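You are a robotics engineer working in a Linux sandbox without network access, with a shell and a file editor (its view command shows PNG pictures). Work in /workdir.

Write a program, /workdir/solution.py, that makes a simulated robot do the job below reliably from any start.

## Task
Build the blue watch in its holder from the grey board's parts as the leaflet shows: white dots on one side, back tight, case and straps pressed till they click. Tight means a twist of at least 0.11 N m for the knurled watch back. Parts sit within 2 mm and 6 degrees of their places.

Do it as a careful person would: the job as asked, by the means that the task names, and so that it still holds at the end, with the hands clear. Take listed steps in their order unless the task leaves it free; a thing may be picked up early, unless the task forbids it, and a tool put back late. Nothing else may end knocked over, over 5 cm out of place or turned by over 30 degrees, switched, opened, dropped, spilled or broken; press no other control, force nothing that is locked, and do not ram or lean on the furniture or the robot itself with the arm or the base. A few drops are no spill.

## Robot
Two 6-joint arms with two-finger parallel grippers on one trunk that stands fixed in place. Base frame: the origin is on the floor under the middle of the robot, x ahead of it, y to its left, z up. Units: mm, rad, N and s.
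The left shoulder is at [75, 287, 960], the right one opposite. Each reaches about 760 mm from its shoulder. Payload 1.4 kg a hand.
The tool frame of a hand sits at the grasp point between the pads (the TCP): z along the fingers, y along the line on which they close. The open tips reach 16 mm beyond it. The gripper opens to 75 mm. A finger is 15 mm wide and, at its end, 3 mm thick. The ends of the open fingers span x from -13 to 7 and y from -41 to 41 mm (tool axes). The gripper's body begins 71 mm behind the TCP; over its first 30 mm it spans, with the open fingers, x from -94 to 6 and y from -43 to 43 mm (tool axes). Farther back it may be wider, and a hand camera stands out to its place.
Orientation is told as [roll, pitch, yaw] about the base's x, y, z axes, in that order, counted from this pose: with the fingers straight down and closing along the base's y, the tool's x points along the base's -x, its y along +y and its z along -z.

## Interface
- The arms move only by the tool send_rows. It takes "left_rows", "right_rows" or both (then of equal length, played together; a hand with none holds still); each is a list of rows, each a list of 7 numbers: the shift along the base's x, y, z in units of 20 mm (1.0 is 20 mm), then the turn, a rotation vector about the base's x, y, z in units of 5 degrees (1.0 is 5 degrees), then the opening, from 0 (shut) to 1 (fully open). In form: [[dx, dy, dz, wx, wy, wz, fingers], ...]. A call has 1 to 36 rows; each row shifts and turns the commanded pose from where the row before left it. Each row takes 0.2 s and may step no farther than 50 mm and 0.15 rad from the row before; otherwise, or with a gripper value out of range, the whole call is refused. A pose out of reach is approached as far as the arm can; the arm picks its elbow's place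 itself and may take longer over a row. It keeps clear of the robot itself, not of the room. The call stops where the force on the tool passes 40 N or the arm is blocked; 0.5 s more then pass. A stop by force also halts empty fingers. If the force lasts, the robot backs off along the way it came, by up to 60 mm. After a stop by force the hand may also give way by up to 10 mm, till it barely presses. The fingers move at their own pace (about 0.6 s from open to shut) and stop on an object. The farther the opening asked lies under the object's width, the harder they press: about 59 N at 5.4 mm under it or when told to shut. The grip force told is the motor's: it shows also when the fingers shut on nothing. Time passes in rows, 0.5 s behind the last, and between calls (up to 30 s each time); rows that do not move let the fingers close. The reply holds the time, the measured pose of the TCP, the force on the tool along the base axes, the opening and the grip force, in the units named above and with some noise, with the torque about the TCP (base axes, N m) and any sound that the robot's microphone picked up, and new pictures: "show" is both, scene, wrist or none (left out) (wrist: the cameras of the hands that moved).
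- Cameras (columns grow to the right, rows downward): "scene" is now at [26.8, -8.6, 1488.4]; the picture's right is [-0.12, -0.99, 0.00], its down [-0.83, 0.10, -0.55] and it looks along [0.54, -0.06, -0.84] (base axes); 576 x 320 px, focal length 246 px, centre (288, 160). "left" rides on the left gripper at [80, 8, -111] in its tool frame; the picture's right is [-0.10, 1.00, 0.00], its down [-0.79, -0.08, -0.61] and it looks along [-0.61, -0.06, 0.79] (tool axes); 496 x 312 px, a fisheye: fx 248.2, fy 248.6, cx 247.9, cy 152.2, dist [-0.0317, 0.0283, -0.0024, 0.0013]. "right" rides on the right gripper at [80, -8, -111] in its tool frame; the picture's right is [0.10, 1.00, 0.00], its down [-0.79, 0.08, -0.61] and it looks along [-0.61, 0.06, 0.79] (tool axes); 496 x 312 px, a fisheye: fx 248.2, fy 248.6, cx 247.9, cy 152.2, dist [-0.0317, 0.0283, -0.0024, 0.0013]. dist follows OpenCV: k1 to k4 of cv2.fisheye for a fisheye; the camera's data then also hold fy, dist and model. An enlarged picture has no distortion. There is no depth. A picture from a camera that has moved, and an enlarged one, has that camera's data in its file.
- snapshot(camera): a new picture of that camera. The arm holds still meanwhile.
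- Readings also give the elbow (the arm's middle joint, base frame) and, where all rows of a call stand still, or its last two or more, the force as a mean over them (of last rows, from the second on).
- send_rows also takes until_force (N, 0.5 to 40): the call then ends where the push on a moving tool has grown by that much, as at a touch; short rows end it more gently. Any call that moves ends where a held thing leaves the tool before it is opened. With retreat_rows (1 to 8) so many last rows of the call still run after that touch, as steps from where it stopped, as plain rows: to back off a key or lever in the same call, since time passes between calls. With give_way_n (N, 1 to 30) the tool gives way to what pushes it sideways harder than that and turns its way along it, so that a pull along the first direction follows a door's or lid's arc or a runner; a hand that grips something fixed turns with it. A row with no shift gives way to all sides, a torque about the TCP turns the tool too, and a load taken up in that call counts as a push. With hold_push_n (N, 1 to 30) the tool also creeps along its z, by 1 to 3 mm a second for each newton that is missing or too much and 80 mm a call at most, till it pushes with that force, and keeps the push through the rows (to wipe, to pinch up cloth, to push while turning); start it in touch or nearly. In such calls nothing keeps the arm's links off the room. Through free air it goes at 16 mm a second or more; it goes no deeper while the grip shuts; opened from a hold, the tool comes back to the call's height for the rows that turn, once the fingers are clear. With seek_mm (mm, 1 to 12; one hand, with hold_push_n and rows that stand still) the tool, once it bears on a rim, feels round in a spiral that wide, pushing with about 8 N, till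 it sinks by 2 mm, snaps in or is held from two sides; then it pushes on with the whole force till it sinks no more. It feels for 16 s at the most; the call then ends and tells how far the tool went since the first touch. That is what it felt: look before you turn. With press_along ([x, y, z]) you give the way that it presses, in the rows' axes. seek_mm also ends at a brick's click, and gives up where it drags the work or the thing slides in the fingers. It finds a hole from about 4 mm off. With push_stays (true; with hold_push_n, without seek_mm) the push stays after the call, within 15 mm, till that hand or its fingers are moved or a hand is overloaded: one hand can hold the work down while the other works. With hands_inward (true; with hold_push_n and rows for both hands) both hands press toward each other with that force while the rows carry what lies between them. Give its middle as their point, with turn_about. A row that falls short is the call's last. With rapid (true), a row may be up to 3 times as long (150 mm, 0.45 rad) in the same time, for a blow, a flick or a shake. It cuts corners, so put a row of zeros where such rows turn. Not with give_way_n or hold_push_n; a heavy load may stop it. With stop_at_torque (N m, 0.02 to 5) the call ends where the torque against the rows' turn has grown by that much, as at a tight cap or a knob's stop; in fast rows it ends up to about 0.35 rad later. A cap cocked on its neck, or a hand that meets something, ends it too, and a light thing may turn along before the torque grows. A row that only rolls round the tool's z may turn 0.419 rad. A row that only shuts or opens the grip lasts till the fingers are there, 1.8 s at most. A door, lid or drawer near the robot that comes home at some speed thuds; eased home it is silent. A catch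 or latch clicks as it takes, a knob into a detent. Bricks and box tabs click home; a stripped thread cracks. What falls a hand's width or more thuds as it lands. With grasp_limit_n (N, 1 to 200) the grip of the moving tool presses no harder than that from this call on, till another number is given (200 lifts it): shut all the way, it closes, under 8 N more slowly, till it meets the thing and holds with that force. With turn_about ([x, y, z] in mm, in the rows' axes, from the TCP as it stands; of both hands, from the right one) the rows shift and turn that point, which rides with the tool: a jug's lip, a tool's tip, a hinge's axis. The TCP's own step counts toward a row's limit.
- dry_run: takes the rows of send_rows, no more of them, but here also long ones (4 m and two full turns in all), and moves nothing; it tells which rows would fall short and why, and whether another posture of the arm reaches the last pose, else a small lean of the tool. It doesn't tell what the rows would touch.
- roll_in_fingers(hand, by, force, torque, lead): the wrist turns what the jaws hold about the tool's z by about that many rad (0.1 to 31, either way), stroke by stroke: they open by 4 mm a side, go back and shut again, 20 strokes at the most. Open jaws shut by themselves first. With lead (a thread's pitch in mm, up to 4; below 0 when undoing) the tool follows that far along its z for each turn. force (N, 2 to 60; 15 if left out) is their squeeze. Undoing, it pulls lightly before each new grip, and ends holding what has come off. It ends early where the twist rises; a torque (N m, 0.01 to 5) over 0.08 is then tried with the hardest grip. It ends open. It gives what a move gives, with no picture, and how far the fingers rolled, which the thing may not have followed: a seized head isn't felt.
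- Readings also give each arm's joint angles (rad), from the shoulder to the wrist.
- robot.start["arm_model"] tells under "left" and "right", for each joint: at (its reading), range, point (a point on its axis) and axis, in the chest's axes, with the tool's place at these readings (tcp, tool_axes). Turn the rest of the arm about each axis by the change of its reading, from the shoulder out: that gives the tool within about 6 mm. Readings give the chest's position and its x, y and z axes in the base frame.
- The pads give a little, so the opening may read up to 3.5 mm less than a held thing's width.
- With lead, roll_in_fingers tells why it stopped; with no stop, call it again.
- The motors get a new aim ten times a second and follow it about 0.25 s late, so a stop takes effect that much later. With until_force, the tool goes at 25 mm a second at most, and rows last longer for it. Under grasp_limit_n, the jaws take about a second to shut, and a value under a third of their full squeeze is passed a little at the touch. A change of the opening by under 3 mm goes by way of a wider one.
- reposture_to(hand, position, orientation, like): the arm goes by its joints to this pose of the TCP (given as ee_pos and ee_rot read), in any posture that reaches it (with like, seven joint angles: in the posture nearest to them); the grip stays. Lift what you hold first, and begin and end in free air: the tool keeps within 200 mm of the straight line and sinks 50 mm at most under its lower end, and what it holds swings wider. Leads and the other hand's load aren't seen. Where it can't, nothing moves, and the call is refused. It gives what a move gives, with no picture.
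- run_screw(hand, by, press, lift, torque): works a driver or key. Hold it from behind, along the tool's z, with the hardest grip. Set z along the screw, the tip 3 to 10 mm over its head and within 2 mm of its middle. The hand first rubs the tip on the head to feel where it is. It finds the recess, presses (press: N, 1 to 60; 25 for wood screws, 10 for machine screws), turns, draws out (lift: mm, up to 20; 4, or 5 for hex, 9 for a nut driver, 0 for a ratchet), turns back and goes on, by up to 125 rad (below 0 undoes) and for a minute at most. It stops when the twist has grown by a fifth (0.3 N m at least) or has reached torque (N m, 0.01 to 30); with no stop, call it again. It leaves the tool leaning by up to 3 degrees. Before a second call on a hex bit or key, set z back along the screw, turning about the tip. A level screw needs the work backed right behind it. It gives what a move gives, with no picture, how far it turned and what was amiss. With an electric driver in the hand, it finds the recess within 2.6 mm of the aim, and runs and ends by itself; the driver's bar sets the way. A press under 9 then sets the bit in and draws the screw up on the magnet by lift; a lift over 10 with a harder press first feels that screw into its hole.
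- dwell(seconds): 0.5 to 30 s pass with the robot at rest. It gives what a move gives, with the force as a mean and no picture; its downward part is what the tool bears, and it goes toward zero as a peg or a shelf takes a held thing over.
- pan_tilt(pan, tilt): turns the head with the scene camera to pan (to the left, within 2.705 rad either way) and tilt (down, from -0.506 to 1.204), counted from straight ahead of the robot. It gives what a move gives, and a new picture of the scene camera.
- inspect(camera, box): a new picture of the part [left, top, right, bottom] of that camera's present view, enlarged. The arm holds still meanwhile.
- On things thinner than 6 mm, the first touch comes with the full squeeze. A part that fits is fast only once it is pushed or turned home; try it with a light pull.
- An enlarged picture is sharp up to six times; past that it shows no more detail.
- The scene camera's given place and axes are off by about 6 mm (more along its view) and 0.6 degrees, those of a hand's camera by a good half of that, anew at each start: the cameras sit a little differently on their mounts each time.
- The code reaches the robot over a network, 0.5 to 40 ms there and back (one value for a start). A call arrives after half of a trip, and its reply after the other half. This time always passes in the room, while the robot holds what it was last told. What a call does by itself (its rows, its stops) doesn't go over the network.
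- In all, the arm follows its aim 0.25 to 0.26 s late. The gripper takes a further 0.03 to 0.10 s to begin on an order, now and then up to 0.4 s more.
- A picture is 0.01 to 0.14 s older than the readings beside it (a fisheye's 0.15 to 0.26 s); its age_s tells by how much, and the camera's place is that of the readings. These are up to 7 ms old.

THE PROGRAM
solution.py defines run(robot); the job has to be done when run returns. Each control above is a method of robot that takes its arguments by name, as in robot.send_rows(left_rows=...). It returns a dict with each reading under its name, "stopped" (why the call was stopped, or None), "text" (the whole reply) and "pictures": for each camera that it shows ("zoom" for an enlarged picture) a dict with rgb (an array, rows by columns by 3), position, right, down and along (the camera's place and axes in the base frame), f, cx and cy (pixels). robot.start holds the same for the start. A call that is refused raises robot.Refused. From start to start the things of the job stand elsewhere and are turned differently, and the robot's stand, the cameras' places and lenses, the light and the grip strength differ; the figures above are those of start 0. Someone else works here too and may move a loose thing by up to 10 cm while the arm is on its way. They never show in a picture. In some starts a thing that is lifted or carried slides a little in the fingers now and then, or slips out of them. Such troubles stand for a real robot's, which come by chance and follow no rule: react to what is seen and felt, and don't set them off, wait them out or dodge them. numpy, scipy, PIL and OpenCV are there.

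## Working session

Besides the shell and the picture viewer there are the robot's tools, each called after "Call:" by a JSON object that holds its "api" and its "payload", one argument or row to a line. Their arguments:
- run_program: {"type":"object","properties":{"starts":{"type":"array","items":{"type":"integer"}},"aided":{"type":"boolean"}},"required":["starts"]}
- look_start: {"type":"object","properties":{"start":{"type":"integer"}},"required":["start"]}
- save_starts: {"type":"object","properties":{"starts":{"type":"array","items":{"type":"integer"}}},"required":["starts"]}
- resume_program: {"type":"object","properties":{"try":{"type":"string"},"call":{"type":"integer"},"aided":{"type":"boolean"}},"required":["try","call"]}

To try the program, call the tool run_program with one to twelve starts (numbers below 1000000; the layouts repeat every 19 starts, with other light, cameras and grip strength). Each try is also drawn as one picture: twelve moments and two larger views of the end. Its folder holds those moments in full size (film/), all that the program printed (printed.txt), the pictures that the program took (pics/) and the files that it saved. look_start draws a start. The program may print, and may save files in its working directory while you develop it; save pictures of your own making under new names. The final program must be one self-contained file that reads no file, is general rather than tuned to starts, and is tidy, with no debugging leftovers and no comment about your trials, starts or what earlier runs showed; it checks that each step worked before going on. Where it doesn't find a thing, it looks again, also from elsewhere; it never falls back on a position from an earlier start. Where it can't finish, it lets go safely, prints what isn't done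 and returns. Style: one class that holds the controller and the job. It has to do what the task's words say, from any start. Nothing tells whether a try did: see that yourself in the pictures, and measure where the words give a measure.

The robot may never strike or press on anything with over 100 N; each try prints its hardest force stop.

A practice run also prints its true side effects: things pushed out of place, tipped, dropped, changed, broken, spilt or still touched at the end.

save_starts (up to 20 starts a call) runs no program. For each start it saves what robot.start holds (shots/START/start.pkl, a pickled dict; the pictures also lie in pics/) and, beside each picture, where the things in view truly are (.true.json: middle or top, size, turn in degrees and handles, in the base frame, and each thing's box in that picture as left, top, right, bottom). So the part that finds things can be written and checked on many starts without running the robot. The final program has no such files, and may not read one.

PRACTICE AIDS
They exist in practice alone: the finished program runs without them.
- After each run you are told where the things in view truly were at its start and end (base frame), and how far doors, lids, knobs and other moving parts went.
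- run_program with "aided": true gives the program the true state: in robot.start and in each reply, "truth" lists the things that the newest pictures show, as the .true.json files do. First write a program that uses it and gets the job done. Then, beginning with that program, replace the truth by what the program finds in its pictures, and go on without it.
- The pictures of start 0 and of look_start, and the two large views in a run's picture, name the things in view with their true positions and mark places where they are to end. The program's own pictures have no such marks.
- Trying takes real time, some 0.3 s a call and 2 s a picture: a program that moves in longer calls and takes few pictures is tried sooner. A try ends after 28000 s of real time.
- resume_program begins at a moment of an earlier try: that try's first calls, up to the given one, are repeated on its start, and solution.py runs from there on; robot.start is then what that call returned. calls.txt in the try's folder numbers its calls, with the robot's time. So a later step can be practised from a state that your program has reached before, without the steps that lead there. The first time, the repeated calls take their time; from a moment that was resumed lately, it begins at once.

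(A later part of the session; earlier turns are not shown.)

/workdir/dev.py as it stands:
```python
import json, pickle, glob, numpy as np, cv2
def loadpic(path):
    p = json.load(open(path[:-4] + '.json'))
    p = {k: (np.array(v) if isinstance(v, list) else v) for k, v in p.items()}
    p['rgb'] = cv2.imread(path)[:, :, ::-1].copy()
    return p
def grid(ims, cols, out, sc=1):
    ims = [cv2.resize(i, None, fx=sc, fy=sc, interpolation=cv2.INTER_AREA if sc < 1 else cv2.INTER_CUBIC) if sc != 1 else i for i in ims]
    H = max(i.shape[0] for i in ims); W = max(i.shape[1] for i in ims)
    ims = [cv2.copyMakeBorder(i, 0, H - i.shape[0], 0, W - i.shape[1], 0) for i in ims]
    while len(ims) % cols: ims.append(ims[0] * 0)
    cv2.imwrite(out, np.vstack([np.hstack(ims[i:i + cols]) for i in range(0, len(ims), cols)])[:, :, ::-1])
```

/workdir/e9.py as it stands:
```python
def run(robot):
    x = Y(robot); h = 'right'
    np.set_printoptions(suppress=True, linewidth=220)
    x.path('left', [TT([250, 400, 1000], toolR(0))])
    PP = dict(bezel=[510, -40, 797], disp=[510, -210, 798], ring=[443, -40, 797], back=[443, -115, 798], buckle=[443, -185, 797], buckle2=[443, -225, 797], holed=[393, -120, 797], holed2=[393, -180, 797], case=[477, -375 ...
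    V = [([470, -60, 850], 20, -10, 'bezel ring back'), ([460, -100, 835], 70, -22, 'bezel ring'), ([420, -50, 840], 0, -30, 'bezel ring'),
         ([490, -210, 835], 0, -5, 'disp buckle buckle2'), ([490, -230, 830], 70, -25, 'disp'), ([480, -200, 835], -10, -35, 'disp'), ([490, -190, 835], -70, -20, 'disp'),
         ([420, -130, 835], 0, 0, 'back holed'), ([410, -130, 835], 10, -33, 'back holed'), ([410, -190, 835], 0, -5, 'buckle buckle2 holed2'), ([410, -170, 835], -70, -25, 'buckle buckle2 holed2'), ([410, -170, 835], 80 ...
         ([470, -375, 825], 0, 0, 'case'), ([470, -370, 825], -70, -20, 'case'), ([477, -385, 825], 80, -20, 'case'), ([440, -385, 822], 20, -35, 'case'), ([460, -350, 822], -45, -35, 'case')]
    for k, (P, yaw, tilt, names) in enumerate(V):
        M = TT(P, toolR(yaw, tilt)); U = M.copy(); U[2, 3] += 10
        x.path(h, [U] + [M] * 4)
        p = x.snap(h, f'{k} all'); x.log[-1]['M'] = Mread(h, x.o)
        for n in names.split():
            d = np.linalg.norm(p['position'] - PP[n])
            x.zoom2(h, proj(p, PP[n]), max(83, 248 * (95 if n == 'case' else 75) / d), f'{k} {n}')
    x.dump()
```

```bash
cd /workdir && mkdir -p src && cat > src/a_geometry.py <<'E'
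"""Builds the blue watch in its holder.

The scene camera finds the things roughly. The right hand brings each part to a spot that both
arms reach, and the left hand puts it into the holder. All fine work is steered by fitting the
known outlines of holder, parts and fingers to enlarged pictures of the hand cameras.
Lengths are in mm. Poses are 4 x 4 matrices; a thing's frame sits in the middle of its underside.
"""
from types import SimpleNamespace

import cv2
import numpy as np
from numpy.linalg import inv, norm
from scipy.spatial.transform import Rotation


# ---------------------------------------------------------------------------------- geometry

def pose(place=(0, 0, 0), yaw=0.0, pitch=0.0, roll=0.0):
    """A pose from a place and angles in degrees."""
    matrix = np.eye(4)
    matrix[:3, :3] = Rotation.from_euler('xyz', [roll, pitch, yaw], degrees=True).as_matrix()
    matrix[:3, 3] = place
    return matrix


def from_twist(twist):
    matrix = np.eye(4)
    matrix[:3, :3] = Rotation.from_rotvec(twist[3:]).as_matrix()
    matrix[:3, 3] = twist[:3]
    return matrix


def difference(goal, start):
    """The shift and the rotation vector, in base axes, that lead from one pose to another."""
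    turn = Rotation.from_matrix(goal[:3, :3] @ start[:3, :3].T).as_rotvec()
    return np.r_[goal[:3, 3] - start[:3, 3], turn]


def apply(matrix, points):
    return points @ np.swapaxes(matrix[..., :3, :3], -1, -2) + matrix[..., None, :3, 3]


def raised(matrix, height):
    return pose((0, 0, height)) @ matrix


def yaw_of(matrix):
    return np.degrees(np.arctan2(matrix[1, 0], matrix[0, 0]))


def tilt_of(matrix):
    return np.degrees(np.arccos(np.clip(matrix[2, 2], -1, 1)))


def levelled(matrix):
    return pose(matrix[:3, 3], yaw_of(matrix))


def lattice(*axes):
    return np.stack(np.meshgrid(*axes, indexing='ij'), -1).reshape(-1, len(axes)).astype(float)


def spread(reach, step):
    """Evenly spaced values from -reach to reach, zero among them."""
    count = int(round(reach / step))
    return np.arange(-count, count + 1) * step


# -------------------------------------------------------------------------------- kinematics

DOWN = pose(pitch=180)                      # the tool with its fingers straight down
ARM_BASE = {'left': np.array([60.0, 300, 960]), 'right': np.array([60.0, -300, 960])}
SHOULDER, UPPER_ARM, FOREARM, ELBOW_BEND, WRIST = 20.0, 264.0, 252.2, 0.241, 74.0
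WRIST_TO_TCP = np.array([44.0, 0, 166.4])
WRIST_LIMITS = np.array([1.536, 1.536, 2.059])


def forward(hand, q):
    """The tool's pose for the joints (azimuth, shoulder, elbow, wrist pitch, roll and yaw)."""
    pitch, forearm = q[1] + q[2] + q[3] - np.pi, q[1] + q[2] - ELBOW_BEND
    out = SHOULDER + UPPER_ARM * np.sin(q[1]) + FOREARM * np.sin(forearm) - WRIST * np.sin(pitch)
    up = UPPER_ARM * np.cos(q[1]) + FOREARM * np.cos(forearm) - WRIST * np.cos(pitch)
    wrist = from_twist(np.r_[out, 0, up, Rotation.from_euler('YXZ', [pitch, q[4], q[5]]).as_rotvec()])
    return pose(ARM_BASE[hand], np.degrees(q[0])) @ wrist @ DOWN @ pose(WRIST_TO_TCP)


def inverse(hand, tools):
    """The joints for one or many tool poses, and by how much the arm could stretch farther."""
    axes = tools[..., :3, :3]
    x, y, z = np.moveaxis(tools[..., :3, 3] - axes @ WRIST_TO_TCP - ARM_BASE[hand], -1, 0)
    azimuth = np.arctan2(y, x)
    cos, sin = np.cos(azimuth)[..., None], np.sin(azimuth)[..., None]
    axes = axes @ DOWN[:3, :3]
    ahead, across = cos * axes[..., 0, :] + sin * axes[..., 1, :], cos * axes[..., 1, :] - sin * axes[..., 0, :]
    pitch = np.arctan2(ahead[..., 2], axes[..., 2, 2])
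    roll, yaw = -np.arcsin(across[..., 2]), np.arctan2(across[..., 0], across[..., 1])
    out, up = np.hypot(x, y) - SHOULDER + WRIST * np.sin(pitch), z + WRIST * np.cos(pitch)
    span = np.hypot(out, up)
    bend = np.arccos(np.clip((span ** 2 - UPPER_ARM ** 2 - FOREARM ** 2) / (2 * UPPER_ARM * FOREARM), -1, 1))
    shoulder = np.arctan2(out, up) - np.arctan2(FOREARM * np.sin(bend), UPPER_ARM + FOREARM * np.cos(bend))
    elbow = bend + ELBOW_BEND
    q = np.stack([azimuth, shoulder, elbow, pitch + np.pi - shoulder - elbow, roll, yaw], -1)
    return q, UPPER_ARM + FOREARM - span

E
cat > src/b_shapes.py <<'E'

# ------------------------------------------------------------------------------------ shapes

def box(x, y, z, edges='tbv', colour=None):
    """A block over three ranges. Its edges that show: t(op), b(ottom), v(ertical)."""
    low, high = np.sort(np.array([x, y, z], float), 1).T
    return SimpleNamespace(radius=None, low=low, high=high, edges=edges, colour=colour)


def tube(radius, z, bore=0.0, at=(0, 0), edges='tbi', colour=None):
    """An upright cylinder. Its circles that show: t(op), b(ottom), i and j (the bore's top and bottom)."""
    at = np.array(at, float)
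    return SimpleNamespace(radius=radius, bore=bore, at=at, low=np.r_[at - radius, z[0]],
                           high=np.r_[at + radius, z[1]], edges=edges, colour=colour)


def distance(solids, points):
    """How far points lie outside a group of solids; below zero inside."""
    nearest = np.full(points.shape[:-1], np.inf)
    for solid in solids:
        gaps = np.maximum(solid.low - points, points - solid.high)
        if solid.radius:
            gaps[..., 0] = norm(points[..., :2] - solid.at, axis=-1) - solid.radius
            gaps[..., 1] = solid.bore - solid.radius - gaps[..., 0] if solid.bore else -np.inf
        nearest = np.minimum(nearest, norm(np.maximum(gaps, 0), axis=-1) + np.minimum(gaps.max(-1), 0))
    return nearest


def shadowed(solids, eye, points, margin):
    """Which points the solids, grown by a margin, hide from the eye."""
    rays = eye - points + 1e-9
    hidden = np.zeros(len(points), bool)
    for solid in solids:
        if solid.high[2] - solid.low[2] < 0.3:
            continue
        a, b = (solid.low - margin - points) / rays, (solid.high + margin - points) / rays
        enter, leave = np.maximum(np.minimum(a, b).max(1), 0), np.minimum(np.maximum(a, b).min(1), 1)
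        hit = leave > enter
        if solid.radius:
            start, way = points[:, :2] - solid.at, rays[:, :2]
            closest = np.clip(-(start * way).sum(1) / (way * way).sum(1), enter, leave)
            r0, r1, r2 = (norm(start + t[:, None] * way, axis=1) for t in (closest, enter, leave))
            hit &= (r0 < solid.radius + margin) & (np.maximum(r1, r2) > solid.bore - margin)
        hidden |= hit
    return hidden


def along_lines(lines, step):
    """Points along pairs of ends, each followed by its direction."""
    rows = [np.zeros((0, 6))]
    for a, b in np.array(lines, float):
        count = max(1, int(norm(b - a) / step))
        share = (np.arange(count)[:, None] + 0.5) / count
        rows.append(np.c_[a + share * (b - a), np.tile((b - a) / norm(b - a), (count, 1))])
    return np.vstack(rows)


def edge_points(solid, step):
    (x0, y0, z0), (x1, y1, z1) = solid.low, solid.high
    if solid.radius:
        circles = dict(t=(solid.radius, z1), b=(solid.radius, z0), i=(solid.bore, z1), j=(solid.bore, z0))
        rows = [np.zeros((0, 6))]
        for r, z in (circles[edge] for edge in solid.edges if circles[edge][0]):
            a = np.linspace(0, 2 * np.pi, max(16, int(2 * np.pi * r / step)), endpoint=False)
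            rows.append(np.c_[solid.at + r * np.c_[np.cos(a), np.sin(a)], a * 0 + z, -np.sin(a), np.cos(a), a * 0])
        return np.vstack(rows)
    corners = [(x0, y0), (x1, y0), (x1, y1), (x0, y1)]
    lines = []
    for a, b in zip(corners, corners[1:] + corners[:1]):
        kinds = dict(t=(a + (z1,), b + (z1,)), b=(a + (z0,), b + (z0,)), v=(a + (z0,), a + (z1,)))
        lines += [kinds[edge] for edge in solid.edges]
    return along_lines(lines, step)


def thinned(rows, count):
    return rows[np.unique(np.linspace(0, len(rows) - 1, count).astype(int))] if len(rows) else rows


def shape(colour, solids, step=1.0, marks=(), contrast=0.5, turns=True):
    """A rigid thing with the points at which it shows edges and colours.

    Each of its paints is a weight, a colour and points. Its own colour counts for it on its top
    faces and, by the given contrast, against it on the ground around it. Marks tell its ends apart.
    """
    low, high = np.min([s.low for s in solids], 0), np.max([s.high for s in solids], 0)
    border = 0.1 * (high - low)[:2].min()
    spots = lattice(*(np.linspace(a - 2 * border, b + 2 * border, 67) for a, b in zip(low[:2], high[:2])), [0])
    gap, coloured = np.full(len(spots), np.inf), np.zeros(len(spots), bool)
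    for solid in sorted(solids, key=lambda s: s.high[2]):
        outside = distance([solid], np.c_[spots[:, :2], np.full(len(spots), solid.high[2])])
        coloured[outside <= 0], spots[outside <= 0, 2] = solid.colour is None, solid.high[2]
        gap = np.minimum(gap, outside)
    around = (gap > border) & (gap < 2 * border)
    paints = [(1.0, colour, thinned(spots[coloured], 61)), (-contrast, colour, thinned(spots[around], 41))]
    paints += [(weight, name, np.array([place], float)) for weight, name, place in marks]
    return SimpleNamespace(solids=solids, edges=np.vstack([edge_points(s, step) for s in solids]), paints=paints,
                           low=low, high=high, size=(high - low)[:2].max(), turns=turns)


def strap(length, extras, marks):
    """A strap's frame sits in its slot, and it runs along -y."""
    return shape('blue', [box((-10, 10), (-6.03, 6.03), (0, 4.2)), box((-9.21, 9.21), (-length, -6.03), (0, 2.57)),
                          box((-5.21, 5.21), (-2.21, 2.21), (4.2, 4.21), 't', 'other')] + extras, marks=marks)


ENDS = (-1, 1)
CORNERS = [(x, y) for x in ENDS for y in ENDS]
SHAPES = {
    'holder': shape('pale', [
        box((-35, 35), (-125, 125), (0, 10.4), 't'), tube(27.35, (10.4, 13.6), edges='t'),
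        tube(5.0, (10.4, 10.5), 3.6, (-22.3, -60.8), 'ti', 'other'),
        *(tube(3.0, (13.6, 15.9), at=(17.5 * x, 17.5 * y), edges='b') for x, y in CORNERS),
        *(tube(1.83, (15.9, 17.1), at=(17.5 * x, 17.5 * y), edges='t') for x, y in CORNERS),
        *(tube(1.6, (13.6, 24.5), at=(12 * x, 23 * y), edges='') for x, y in CORNERS),
        *(box((-6, 6), (23.9 * y, 35.8 * y), (10.4, 19.35), 'tv') for y in ENDS),
        *(box((-5.47, 5.47), (40.5 * y, 120.8 * y), (10.4, 21.4)) for y in ENDS)], 1.5,
        [(0.1, 'dark', (-22.3 + 3 * x, -60.8 + 3 * y, 10.4)) for x, y in CORNERS]),
    'board': shape('pale', [
        box((-95, 95), (-125, 125), (0, 6), 't'), box((-93, -84), (28, 123), (6, 6.1), 't'),
        tube(12.5, (6, 14), at=(55.7, 0), edges='tb', colour='other')], 2.5, [(0.3, 'black', (55.7, 0, 14))]),
    'leaflet': shape('pale', [box((0, 325), (-210, 210), (-1, 0), 't')], 8.0),
    'bezel': shape('orange', [tube(21.2, (0, 4.8), 19.8), tube(19.8, (0, 0.5), 15.57, edges='i')], turns=False),
    'case': shape('blue', [
        tube(20.22, (4.26, 12), 18.49), tube(19.6, (0, 4.26), 18.49, edges=''), tube(18.49, (0, 1.83), 14.3, edges='i'),
        tube(2.03, (9.73, 9.75), at=(0, -22.64), edges='t', colour='other'),
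        *(box((-9.9, 9.9), (18.8 * y, 25.34 * y), (5.03, 9.73)) for y in ENDS),
        *(box((-8, 8), (25.34 * y, 35.5 * y), (4.83, 6.27)) for y in ENDS),
        *(box((-4.83, 4.83), (30.02 * y, 33.72 * y), (6.27, 10.15), 't', 'other') for y in ENDS)],
        marks=[(0.15, 'pale', (0, -22.64, 9.75)), (-0.15, 'pale', (0, 22.64, 9.75))]),
    'display': shape('pale', [
        tube(17.5, (2.6, 3.6), edges='t'), tube(16, (0, 2.6), edges=''),
        box((-5.49, 9.2), (-13.22, 7.53), (3.6, 8.09), 't'), box((-5.49, 9.2), (7.53, 14.16), (3.6, 8.09), 't', 'other'),
        tube(4.15, (3.6, 7.31), at=(-10.14, -0.86), edges='t', colour='other')],
        marks=[(0.1, 'amber', (x, 11, 8.09)) for x in (-2, 2, 6)], contrast=0.0),
    'ring': shape('yellow', [tube(17.5, (0, 4.3), 15.83, edges='tbij')], turns=False),
    'back': shape('pale', [
        tube(18, (0, 2.03), edges=''), tube(20.6, (2.03, 5.69), edges='tb'), tube(19.8, (5.69, 7), edges='t'),
        tube(13.16, (7, 7.01), edges='t')], contrast=0.0, turns=False),
    'buckle strap': strap(61.8, [tube(1.72, (2.57, 2.6), at=(0, -10.19), edges='t', colour='other'),
                                 box((-11, 11), (-74.5, -61.8), (0, 2.58), colour='other')],
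                          [(0.15, 'pale', (0, -10.19, 2.6)), (-0.3, 'blue', (0, -70, 2.6))]),
    'holed strap': strap(99.5, [], [(-0.2, 'pale', (0, -10.19, 2.6)), (-0.2, 'blue', (0, -1, 4.2)),
                                    (-0.2, 'blue', (0, 1, 4.2))]),
}

# One finger's outline as its camera sees it, and three sections through the finger, in tool axes
# with y counted from the pad.
FINGER_OUTLINE = np.array([(7, 15.8, -31.2), (6.8, 7.66, -11.3), (6.7, 2.97, 15.2), (6.5, 1.75, 16.6),
                           (6, 0, 16), (-4.8, 0, 15.85), (-26.8, 0, -11)])
FINGER_SECTIONS = np.array([[(x, y, z) for x in (back, 6.5) for y in (0, thickness)]
                            for back, thickness, z in ((-4.8, 3, 16), (-27, 7.7, -11), (-76, 32, -71))])


def on_fingers(points, width):
    """Points of one finger, mirrored onto both at this opening."""
    points = points + (0, width / 2, 0)
    return np.stack([points * (1, -1, 1), points])

E
cat > src/c_vision.py <<'E'

# ------------------------------------------------------------------------------------ vision

def ramp(value, low, high):
    return np.clip((value - low) / (high - low), 0, 1)


def camera_pose(picture):
    matrix = np.eye(4)
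    matrix[:3, :3] = Rotation.from_matrix(np.c_[picture['right'], picture['down'], picture['along']]).as_matrix()
    matrix[:3, 3] = picture['position']
    return matrix


def make_view(picture, camera):
    """An enlarged picture with the pose of its camera."""
    image = picture['rgb'].astype(np.float32)
    return SimpleNamespace(image=image, smooth=cv2.GaussianBlur(image, (0, 0), 0.7), camera=camera, f=picture['f'],
                           centre=np.array([picture['cx'], picture['cy']]) - 0.5,
                           clear=np.ones(image.shape[:2], np.uint8), maps={})


def project(view, points):
    """The pixels of points that are given in the camera's frame."""
    return view.centre + view.f * points[..., :2] / np.maximum(points[..., 2:], 1)


def pixels_per_mm(view, where):
    return view.f / norm(where[:3, 3] - view.camera[:3, 3])


def colour_map(image, colour):
    """How well each pixel shows a colour, from 0 to 1."""
    r, g, b = cv2.split(image)
    top, bottom = np.maximum(np.maximum(r, g), b), np.minimum(np.minimum(r, g), b)
    if colour == 'blue':
        return ramp((b - r) / (b + r + 15), 0.15, 0.35)
    if colour == 'orange':
        return ramp((r - g) / (r + g + 15), 0.26, 0.38)
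    if colour == 'yellow':
        return ramp((g - b) / (g + b + 15), 0.25, 0.4) * ramp(g / (r + 1), 0.62, 0.72) * ramp(g, 50, 90)
    if colour == 'amber':
        return ramp((r - b) / (r + b + 15), 0.2, 0.4) * ramp(g / (r + 1), 0.5, 0.6)
    if colour == 'pale':
        return ramp(bottom / (top + 1), 0.45, 0.6) * ramp(top, 50, 80)
    if colour == 'black':
        return 1 - ramp(top, 40, 70)
    return ramp(1 - top / (cv2.dilate(top, np.ones((7, 7))) + 1), 0.05, 0.3)


def feature_map(view, kind, blur):
    """A colour map, or for 'edges' each pixel's edge direction as a vector of twice its angle."""
    blur = max(0.7, round(blur * 2) / 2)
    if (kind, blur) not in view.maps:
        if kind == 'edges':
            image = cv2.GaussianBlur(view.image, (0, 0), blur) * (blur / 8)
            gx, gy = cv2.Sobel(image, -1, 1, 0), cv2.Sobel(image, -1, 0, 1)
            xx, xy, yy = (gx * gx).sum(2), (gx * gy).sum(2), (gy * gy).sum(2)
            found = np.dstack([xx - yy, 2 * xy]) * (view.clear / (xx + yy + 9))[..., None]
        else:
            found = cv2.GaussianBlur(colour_map(view.smooth, kind) * view.clear, (0, 0), blur)
        view.maps[kind, blur] = found
    return view.maps[kind, blur]


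def unhidden(view, thing, where, points, others):
    """Which of a thing's points neither it nor the other things hide."""
    seen = ~shadowed(thing.solids, (inv(where) @ view.camera)[:3, 3], points, -0.08)
    for other, place in others:
        seen &= ~shadowed(other.solids, (inv(place) @ view.camera)[:3, 3], apply(inv(place) @ where, points), 0.3)
    return seen


def in_picture(view, pixels):
    height, width = view.clear.shape
    column, row = np.round(pixels).astype(int).T
    inside = (column > 4) & (column < width - 5) & (row > 4) & (row < height - 5)
    return inside & (view.clear[np.clip(row, 0, height - 1), np.clip(column, 0, width - 1)] > 0)


def edge_pixels(view, to_camera, edges):
    """The pixels of edge points and the edges' normals there."""
    pixels = project(view, apply(to_camera, edges[:, :3]))
    way = project(view, apply(to_camera, edges[:, :3] + 0.1 * edges[:, 3:])) - pixels
    return pixels, way[:, ::-1] * (-1, 1) / (norm(way, axis=1, keepdims=True) + 1e-9)


def scan(view, thing, where, shifts, grain, others=()):
    """Scores a thing at a pose under many shifts: up to 1 for its edges and 1 for its colours.

    With a single shift only the points in the picture count, otherwise all that face the camera.
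    """
    to_camera = inv(view.camera) @ where
    moves = (shifts @ view.camera[:3, :3]).T.astype(np.float32)
    blur = 0.4 * grain * pixels_per_mm(view, where)

    def counted(points):
        seen = unhidden(view, thing, where, points, others)
        return seen & in_picture(view, project(view, apply(to_camera, points))) if len(shifts) == 1 else seen

    def sample(kind, points):
        x, y, z = apply(to_camera, points).T.astype(np.float32)[:, :, None] + moves[:, None]
        z = np.float32(view.f) / np.maximum(z, 1)
        column, row = view.centre.astype(np.float32)
        return cv2.remap(feature_map(view, kind, blur), x * z + column, y * z + row, cv2.INTER_LINEAR)

    scores = np.zeros(len(shifts))
    edges = thing.edges if len(shifts) == 1 else thinned(thing.edges, 250)
    edges = edges[counted(edges[:, :3])]
    if len(edges) > 15:
        x, y = edge_pixels(view, to_camera, edges)[1].T.astype(np.float32)
        found = sample('edges', edges[:, :3])
        scores += ((x * x - y * y) @ found[..., 0] + 2 * x * y @ found[..., 1]) / len(edges)
    for weight, colour, points in thing.paints:
        points = points[counted(points)]
        if weight and len(points):
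            scores += weight * sample(colour, points).mean(0)
    return scores


def nearest_edges(view, pixels, normals, window):
    """How far along each normal the likeliest edge lies, and a weight for its strength."""
    steps = np.arange(-window - 2.0, window + 3)
    profile = 0
    for aside in (-1.5, 0, 1.5):
        at = (pixels + aside * normals[:, ::-1] * (1, -1))[:, None] + steps[:, None] * normals[:, None]
        profile += cv2.remap(view.smooth, at.astype(np.float32), None, cv2.INTER_LINEAR, borderMode=cv2.BORDER_REPLICATE)
    slope = norm(profile[:, 2:] - profile[:, :-2], axis=2) / 3
    before, peak, after, steps = slope[:, :-2], slope[:, 1:-1], slope[:, 2:], steps[2:-2]
    weight = ((peak >= before) & (peak > after) & (peak > 4)) * peak / (peak + 15)
    best = np.arange(len(pixels)), (weight * np.exp(-0.5 * (steps / (0.8 * window)) ** 2)).argmax(1)
    fraction = 0.5 * (before - after)[best] / np.minimum((before - 2 * peak + after)[best], -1e-6)
    return steps[best[1]] + np.clip(fraction, -0.5, 0.5), weight[best]


def fit(view, thing, where, doubt, others=(), windows=(1.5, 1.0, 0.6, 0.4, 0.3)):
    """Moves a pose onto the picture's edges. Doubt is how far it may be off: 3 lengths, 3 angles in degrees."""
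    prior = np.diag(1 / (np.array(doubt) * ([1] * 3 + [np.pi / 180] * 3)) ** 2)
    total = np.zeros(6)
    for window in windows:
        edges = thing.edges[unhidden(view, thing, where, thing.edges[:, :3], others)]
        window = max(2, int(window * pixels_per_mm(view, where)))
        for _ in range(2):
            to_camera = inv(view.camera) @ where
            pixels, normals = edge_pixels(view, to_camera, edges)
            seen = in_picture(view, pixels)
            if seen.sum() < 15:
                return where
            points, pixels, normals = edges[seen, :3], pixels[seen], normals[seen]
            miss, strength = nearest_edges(view, pixels, normals, window)
            slopes = np.stack([((project(view, apply(to_camera, points + step)) - pixels) * normals).sum(1) * 100
                               for step in np.eye(3) / 100], 1)
            slopes = np.c_[slopes, np.cross(points, slopes)]
            change = np.zeros(6)
            for _ in range(6):
                weights = 0.5 * strength / (1 + ((miss - slopes @ change) / max(0.35 * window, 0.7)) ** 2) ** 2
                change = np.linalg.solve(slopes.T * weights @ slopes + prior, slopes.T * weights @ miss - prior @ total)
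            where, total = where @ from_twist(change), total + change
    return where


def search(view, thing, guesses, reach, doubt, others=(), tries=3):
    """The best pose within reach of the guesses, which differ in turn or height, and its score."""
    reach = np.broadcast_to(reach, 2)
    grain = max(np.sqrt(reach.prod()) / 80, min(reach.min() / 20, thing.size / 25), 0.5 / pixels_per_mm(view, guesses[0]), 0.4)
    shifts = lattice(spread(reach[0], grain), spread(reach[1], grain), [0])
    scores = np.array([scan(view, thing, guess, shifts, grain, others) for guess in guesses])
    best = -np.inf, None
    for _ in range(tries):
        index, shift = np.unravel_index(scores.argmax(), scores.shape)
        where = pose(shifts[shift]) @ guesses[index]
        alike = [norm(guess[:3, :3] - where[:3, :3]) < 0.8 and abs(guess[2, 3] - where[2, 3]) < 3 for guess in guesses]
        scores[np.ix_(alike, norm(shifts - shifts[shift], axis=1) < thing.size / 8)] = -np.inf
        where = fit(view, thing, where, doubt, others, [w for w in (2.5 * grain, 1.5 * grain, grain) if w > 1.5])
        where = fit(view, thing, where, doubt, others)
        best = max(best, (agreement(view, thing, where, others), where), key=lambda found: found[0])
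    return best[::-1]


def agreement(view, thing, where, others=()):
    return scan(view, thing, where, np.zeros((1, 3)), 0.5, others)[0]

E
cat > devv.py <<'E'
"""dev helpers for the real program's vision"""
import os; os.environ['OMP_NUM_THREADS'] = '1'; os.environ['OPENBLAS_NUM_THREADS'] = '1'
import pickle, json, glob, time, sys
exec(''.join(open(f'/workdir/src/{n}.py').read() for n in ('a_geometry', 'b_shapes', 'c_vision')))
from dev import grid
np.set_printoptions(suppress=True, linewidth=200, precision=2)
def overlay(view, items, im=None, others=(), col=(0, 255, 0), gamma=.8):
    if im is None: im = np.clip(255 * (view.image / 255.)**gamma, 0, 255).astype('u1')
    for thing, where in items:
        e = thing.edges[unhidden(view, thing, where, thing.edges[:, :3], others)]
        uv = project(view, apply(inv(view.camera) @ where, e[:, :3]))
        for u in uv[in_picture(view, uv)]: cv2.circle(im, tuple(np.round(u * 16).astype(int)), 6, col, -1, cv2.LINE_AA, 4)
    return im
TN = {'holder': 'watch holder', 'board': 'watch kit board', 'leaflet': 'watch leaflet', 'bezel': 'orange bezel', 'case': 'blue watch case', 'display': 'round display board',
      'ring': 'yellow retaining ring', 'back': 'knurled watch back', 'buckle strap': 'buckle strap', 'holed strap': 'holed strap'}
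E
cat > t_scene.py <<'E'
from devv import *
ims = []
FLAT = (10, 10, .3, .2, .2, 10)
for st in map(int, sys.argv[1:]):
    L = pickle.load(open(f'runs/015_start{st}/log.pkl', 'rb')); V = {e['tag']: make_view(e['pic'], camera_pose(e['pic'])) for e in L if e['tag'] in ('wide', 'board', 'holder')}
    tr = {t['name']: t for e in L if e['tag'] == 'truth' for t in e['truth']}
    got = {}
    for n in SHAPES:
        t0 = time.time(); th = SHAPES[n]; big = n in ('holder', 'board', 'leaflet'); v = V['wide' if big else 'board']
        c = np.array([520, 0, 780] if big else [*tr['watch kit board']['centre'][:2], 788])
        if n == 'leaflet': G = [pose(c + [0, 200, 0], y, -54) for y in spread(20, 4)]
        else: G = [pose(c, y) for y in (np.arange(0, 360, 5 if big else 10) if th.turns else [0])]
        w, s = search(v, th, G, (200, 400) if big else (170, 300), (10, 10, .3, 2, 2, 10) if n == 'leaflet' else FLAT, tries=5); got[n] = w
        T = tr.get(TN[n]); print(st, f'{n:13}', w[:3, 3].round(), round(yaw_of(w)), 'score %.2f' % s, T and (T['centre'], T['yaw'] + 90), '%.1fs' % (time.time() - t0))
    ims += [overlay(V['wide'], [(SHAPES[n], got[n]) for n in ('holder', 'board', 'leaflet')]), overlay(V['board'], [(SHAPES[n], got[n]) for n in list(got)[3:]])]
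grid(ims, 2, 'tmp/m.png', 1.4)
E
python3 t_scene.py 0 3
```

```text
0 holder        [473. 172. 780.] 0 score 1.94 ([460.0, 160.0, 793.0], 0.0) 7.9s
0 board         [ 523. -142.  781.] -10 score 1.91 ([509.0, -152.0, 787.0], -10.0) 6.9s
0 leaflet       [550. 244. 781.] 3 score 1.83 ([629.0, 238.0, 913.0], 6.0) 1.1s
0 bezel         [599. -68. 788.] 0 score 1.35 ([578.0, -78.0, 797.0], -10.0) 1.2s
0 case          [431. -89. 788.] -132 score 1.39 ([421.0, -99.0, 792.0], 223.0) 15.6s
0 display       [ 568. -239.  788.] -9 score 1.82 ([549.0, -245.0, 798.0], -10.0) 21.6s
0 ring          [532. -57. 788.] 0 score 1.25 None 0.9s
0 back          [ 517. -132.  788.] 0 score 1.87 ([499.0, -140.0, 798.0], -10.0) 1.4s
0 buckle strap  [ 509. -183.  788.] -10 score 1.75 ([485.0, -223.0, 797.0], -10.0) 24.0s
0 holed strap   [ 450. -220.  788.] 170 score 1.43 ([443.0, -168.0, 797.0], 170.0) 7.0s
3 holder        [456. 161. 780.] 1 score 1.95 ([460.0, 160.0, 793.0], 0.0) 7.5s
3 board         [ 500. -185.  780.] -4 score 1.91 ([501.0, -183.0, 787.0], -5.0) 5.4s
3 leaflet       [558. 299. 777.] 1 score 1.79 None 0.9s
3 bezel         [ 567. -104.  788.] 0 score 1.35 ([563.0, -102.0, 797.0], -5.0) 1.0s
3 case          [457. -88. 788.] 96 score 1.37 ([458.0, -87.0, 795.0], 95.0) 13.8s
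3 display       [ 554. -277.  788.] -5 score 1.86 ([549.0, -272.0, 798.0], -5.0) 20.4s
3 ring          [ 567. -104.  788.] 0 score 0.91 ([495.0, -97.0, 798.0], -5.0) 0.9s
3 back          [ 493. -176.  788.] 0 score 1.74 ([490.0, -172.0, 798.0], -5.0) 1.1s
3 buckle strap  [ 490. -227.  788.] -4 score 1.80 ([483.0, -256.0, 797.0], -5.0) 14.7s
3 holed strap   [ 436. -269.  788.] 176 score 1.44 ([437.0, -205.0, 797.0], 175.0) 8.9s
```

```bash
cd /workdir && python3 - <<'E'
s=open('src/b_shapes.py').read()
old=s[s.index("    'holed strap': strap("):s.index("}\n\n# One finger")]
s=s.replace(old,"""    'holed strap': strap(99.5, [tube(1.1, (2.57, 2.6), at=(0, y), edges='t', colour='other') for y in HOLES],
                         [(0.08, 'dark', (0, y, 2.6)) for y in HOLES] + [(0.2, 'dark', (0, 0, 4.2))]),
""").replace("SHAPES = {","HOLES = np.arange(7) * 6 - 87.5\nSHAPES = {")
open('src/b_shapes.py','w').write(s)
s=open('src/c_vision.py').read()
s=s.replace("""    scores = np.array([scan(""","""    if reach.min() > 40:
        nearby = SimpleNamespace(solids=[], edges=thing.edges[:0],
                                 paints=[(1, thing.paints[0][1], lattice(spread(18, 6), spread(18, 6), [4]))])
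        shifts = shifts[scan(view, nearby, guesses[0], shifts, grain) > 0.03]
        if len(shifts) < 2:
            return guesses[0], 0.0
    scores = np.array([scan(""").replace("thinned(thing.edges, 250)","thinned(thing.edges, 250 if len(shifts) < 3000 else 130)")
open('src/c_vision.py','w').write(s)
E
cat > t_col.py <<'E'
from devv import *
ims = []
for st in (0, 3, 4, 6):
    L = pickle.load(open(f'runs/015_start{st}/log.pkl', 'rb')); e = [e for e in L if e['tag'] == 'board'][0]; v = make_view(e['pic'], camera_pose(e['pic']))
    m = lambda c: colour_map(v.smooth, c)
    ims += [e['pic']['rgb'][60:280, 120:460], (255 * np.dstack([m('orange'), m('yellow'), m('blue')])).astype('u1')[60:280, 120:460], (255 * np.dstack([m('amber'), m('pale'), m('dark')])).astype('u1')[60:280, 120:460]]
grid(ims, 6, 'tmp/m.png', .95)
E
python3 t_col.py; cp tmp/m.png tmp/a.png; python3 t_scene.py 0 3 | grep -v leaflet
```

```text
0 holder        [473. 172. 780.] 0 score 1.94 ([460.0, 160.0, 793.0], 0.0) 6.4s
0 board         [ 523. -142.  781.] -10 score 1.91 ([509.0, -152.0, 787.0], -10.0) 3.7s
0 bezel         [599. -68. 788.] 0 score 1.35 ([578.0, -78.0, 797.0], -10.0) 1.0s
0 case          [431. -89. 788.] -132 score 1.39 ([421.0, -99.0, 792.0], 223.0) 2.5s
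0 display       [ 568. -239.  788.] -9 score 1.82 ([549.0, -245.0, 798.0], -10.0) 6.6s
0 ring          [532. -57. 788.] 0 score 1.25 None 0.4s
0 back          [ 517. -132.  788.] 0 score 1.87 ([499.0, -140.0, 798.0], -10.0) 0.6s
0 buckle strap  [ 509. -183.  788.] -10 score 1.75 ([485.0, -223.0, 797.0], -10.0) 2.1s
0 holed strap   [ 469. -114.  788.] -10 score 1.73 ([443.0, -168.0, 797.0], 170.0) 1.9s
3 holder        [456. 161. 780.] 1 score 1.95 ([460.0, 160.0, 793.0], 0.0) 6.2s
3 board         [ 500. -185.  780.] -4 score 1.91 ([501.0, -183.0, 787.0], -5.0) 4.3s
3 bezel         [ 567. -104.  788.] 0 score 1.35 ([563.0, -102.0, 797.0], -5.0) 0.5s
3 case          [457. -88. 788.] 96 score 1.37 ([458.0, -87.0, 795.0], 95.0) 2.6s
3 display       [ 554. -277.  788.] -5 score 1.86 ([549.0, -272.0, 798.0], -5.0) 7.5s
3 ring          [ 557. -278.  788.] 0 score 0.56 ([495.0, -97.0, 798.0], -5.0) 0.4s
3 back          [ 493. -176.  788.] 0 score 1.74 ([490.0, -172.0, 798.0], -5.0) 0.5s
3 buckle strap  [ 490. -227.  788.] -4 score 1.81 ([483.0, -256.0, 797.0], -5.0) 2.0s
3 holed strap   [ 444. -162.  788.] -4 score 1.93 ([437.0, -205.0, 797.0], 175.0) 3.3s
```

View /workdir/tmp/a.png

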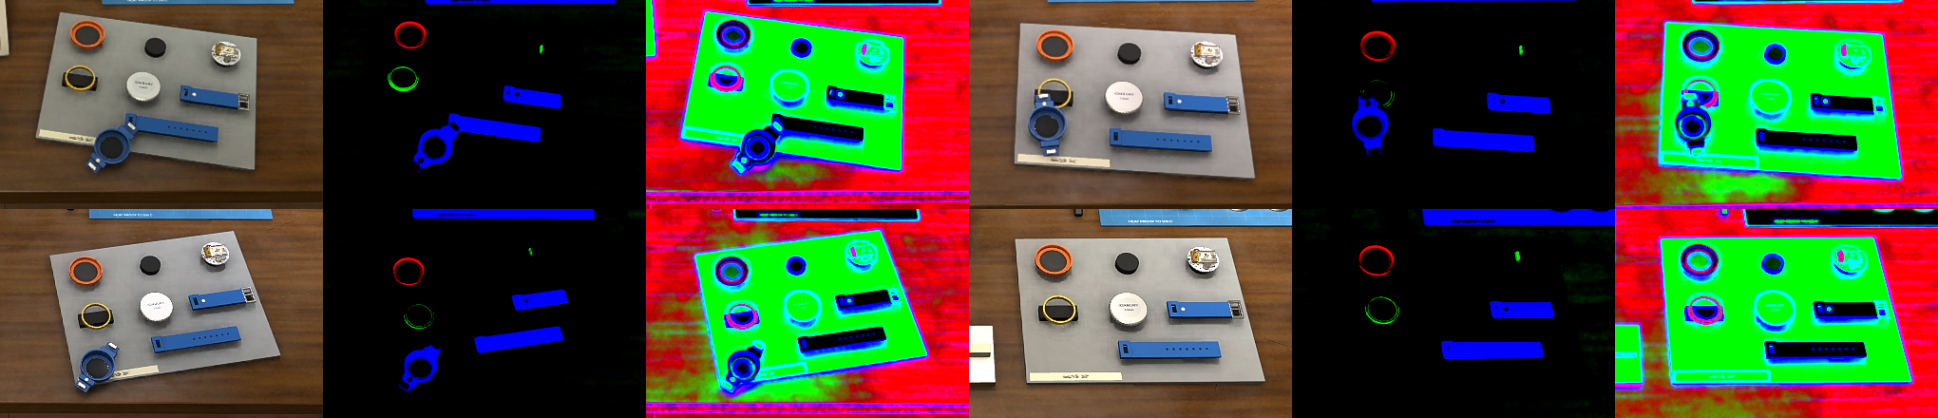

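```bash
cd /workdir && cat > t_col2.py <<'E'
from devv import *
for st in (0, 1, 3, 4, 5, 6):
    L = pickle.load(open(f'runs/015_start{st}/log.pkl', 'rb')); e = [e for e in L if e['tag'] == 'board'][0]; v = make_view(e['pic'], camera_pose(e['pic']))
    tr = {t['name']: t for e in L if e['tag'] == 'truth' for t in e['truth']}; b = tr['watch kit board']
    B, s = search(v, SHAPES['board'], [pose([*b['centre'][:2], 780], b['yaw'] + 90)], 30, (10, 10, .3, .2, .2, 10)); out = []
    px = lambda P: cv2.remap(v.smooth, project(v, apply(inv(v.camera), P)).astype('f4')[None], None, cv2.INTER_LINEAR)[0]
    for n, at in (('ring', (-12, 85, 14)), ('bezel', (55, 85, 14))):
        w, s = search(v, SHAPES[n], [B @ pose(at)], 8, (10, 10, .3, .2, .2, 10)); P = SHAPES[n].paints[0][2]; P = P[P[:, 2] > 4]
        out.append(f'{n} {s:.2f} {np.median(px(apply(w, P)), 0).round()} {(inv(B) @ w)[:3, 3].round(1)}')
    wood = px(apply(B, lattice(spread(80, 10), [-140, -150, -220], [0])))
    print(st, *out, 'board', np.median(px(apply(B, lattice([30], spread(100, 10), [6]))), 0).round(), 'wood', np.median(wood, 0).round(), np.percentile(wood, 90, 0).round())
E
python3 t_col2.py
```

```text
0 ring 1.24 [152. 130.  66.] [-10.4  87.3  14. ] bezel 1.38 [166.  89.  44.] [56.2 87.1 14. ] board [137. 136. 125.] wood [81. 54. 27.] [94. 64. 36.]
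1 ring 1.07 [175. 143.  75.] [-10.8  85.4  14. ] bezel 1.38 [188. 102.  56.] [54.9 85.5 14. ] board [170. 161. 146.] wood [114.  75.  40.] [131.  86.  49.]
3 ring 0.71 [160. 135.  84.] [-10.9  84.5  14. ] bezel 1.36 [205. 109.  59.] [55.7 85.2 14. ] board [173. 164. 161.] wood [112.  72.  39.] [135.  89.  49.]
4 ring 0.98 [173. 154.  92.] [-11.1  84.9  14. ] bezel 1.27 [182. 104.  60.] [55.5 85.  14. ] board [157. 156. 154.] wood [103.  70.  43.] [118.  81.  51.]
5 ring 0.87 [152. 133.  83.] [-10.4  85.   14. ] bezel 1.25 [180. 111.  77.] [58.8 85.2 13.9] board [162. 157. 147.] wood [114.  75.  41.] [136.  92.  52.]
6 ring 1.12 [185. 170.  94.] [-11.   84.5  14. ] bezel 1.28 [202. 116.  61.] [56.2 85.  14. ] board [183. 177. 166.] wood [116.  76.  42.] [132.  88.  54.]
```

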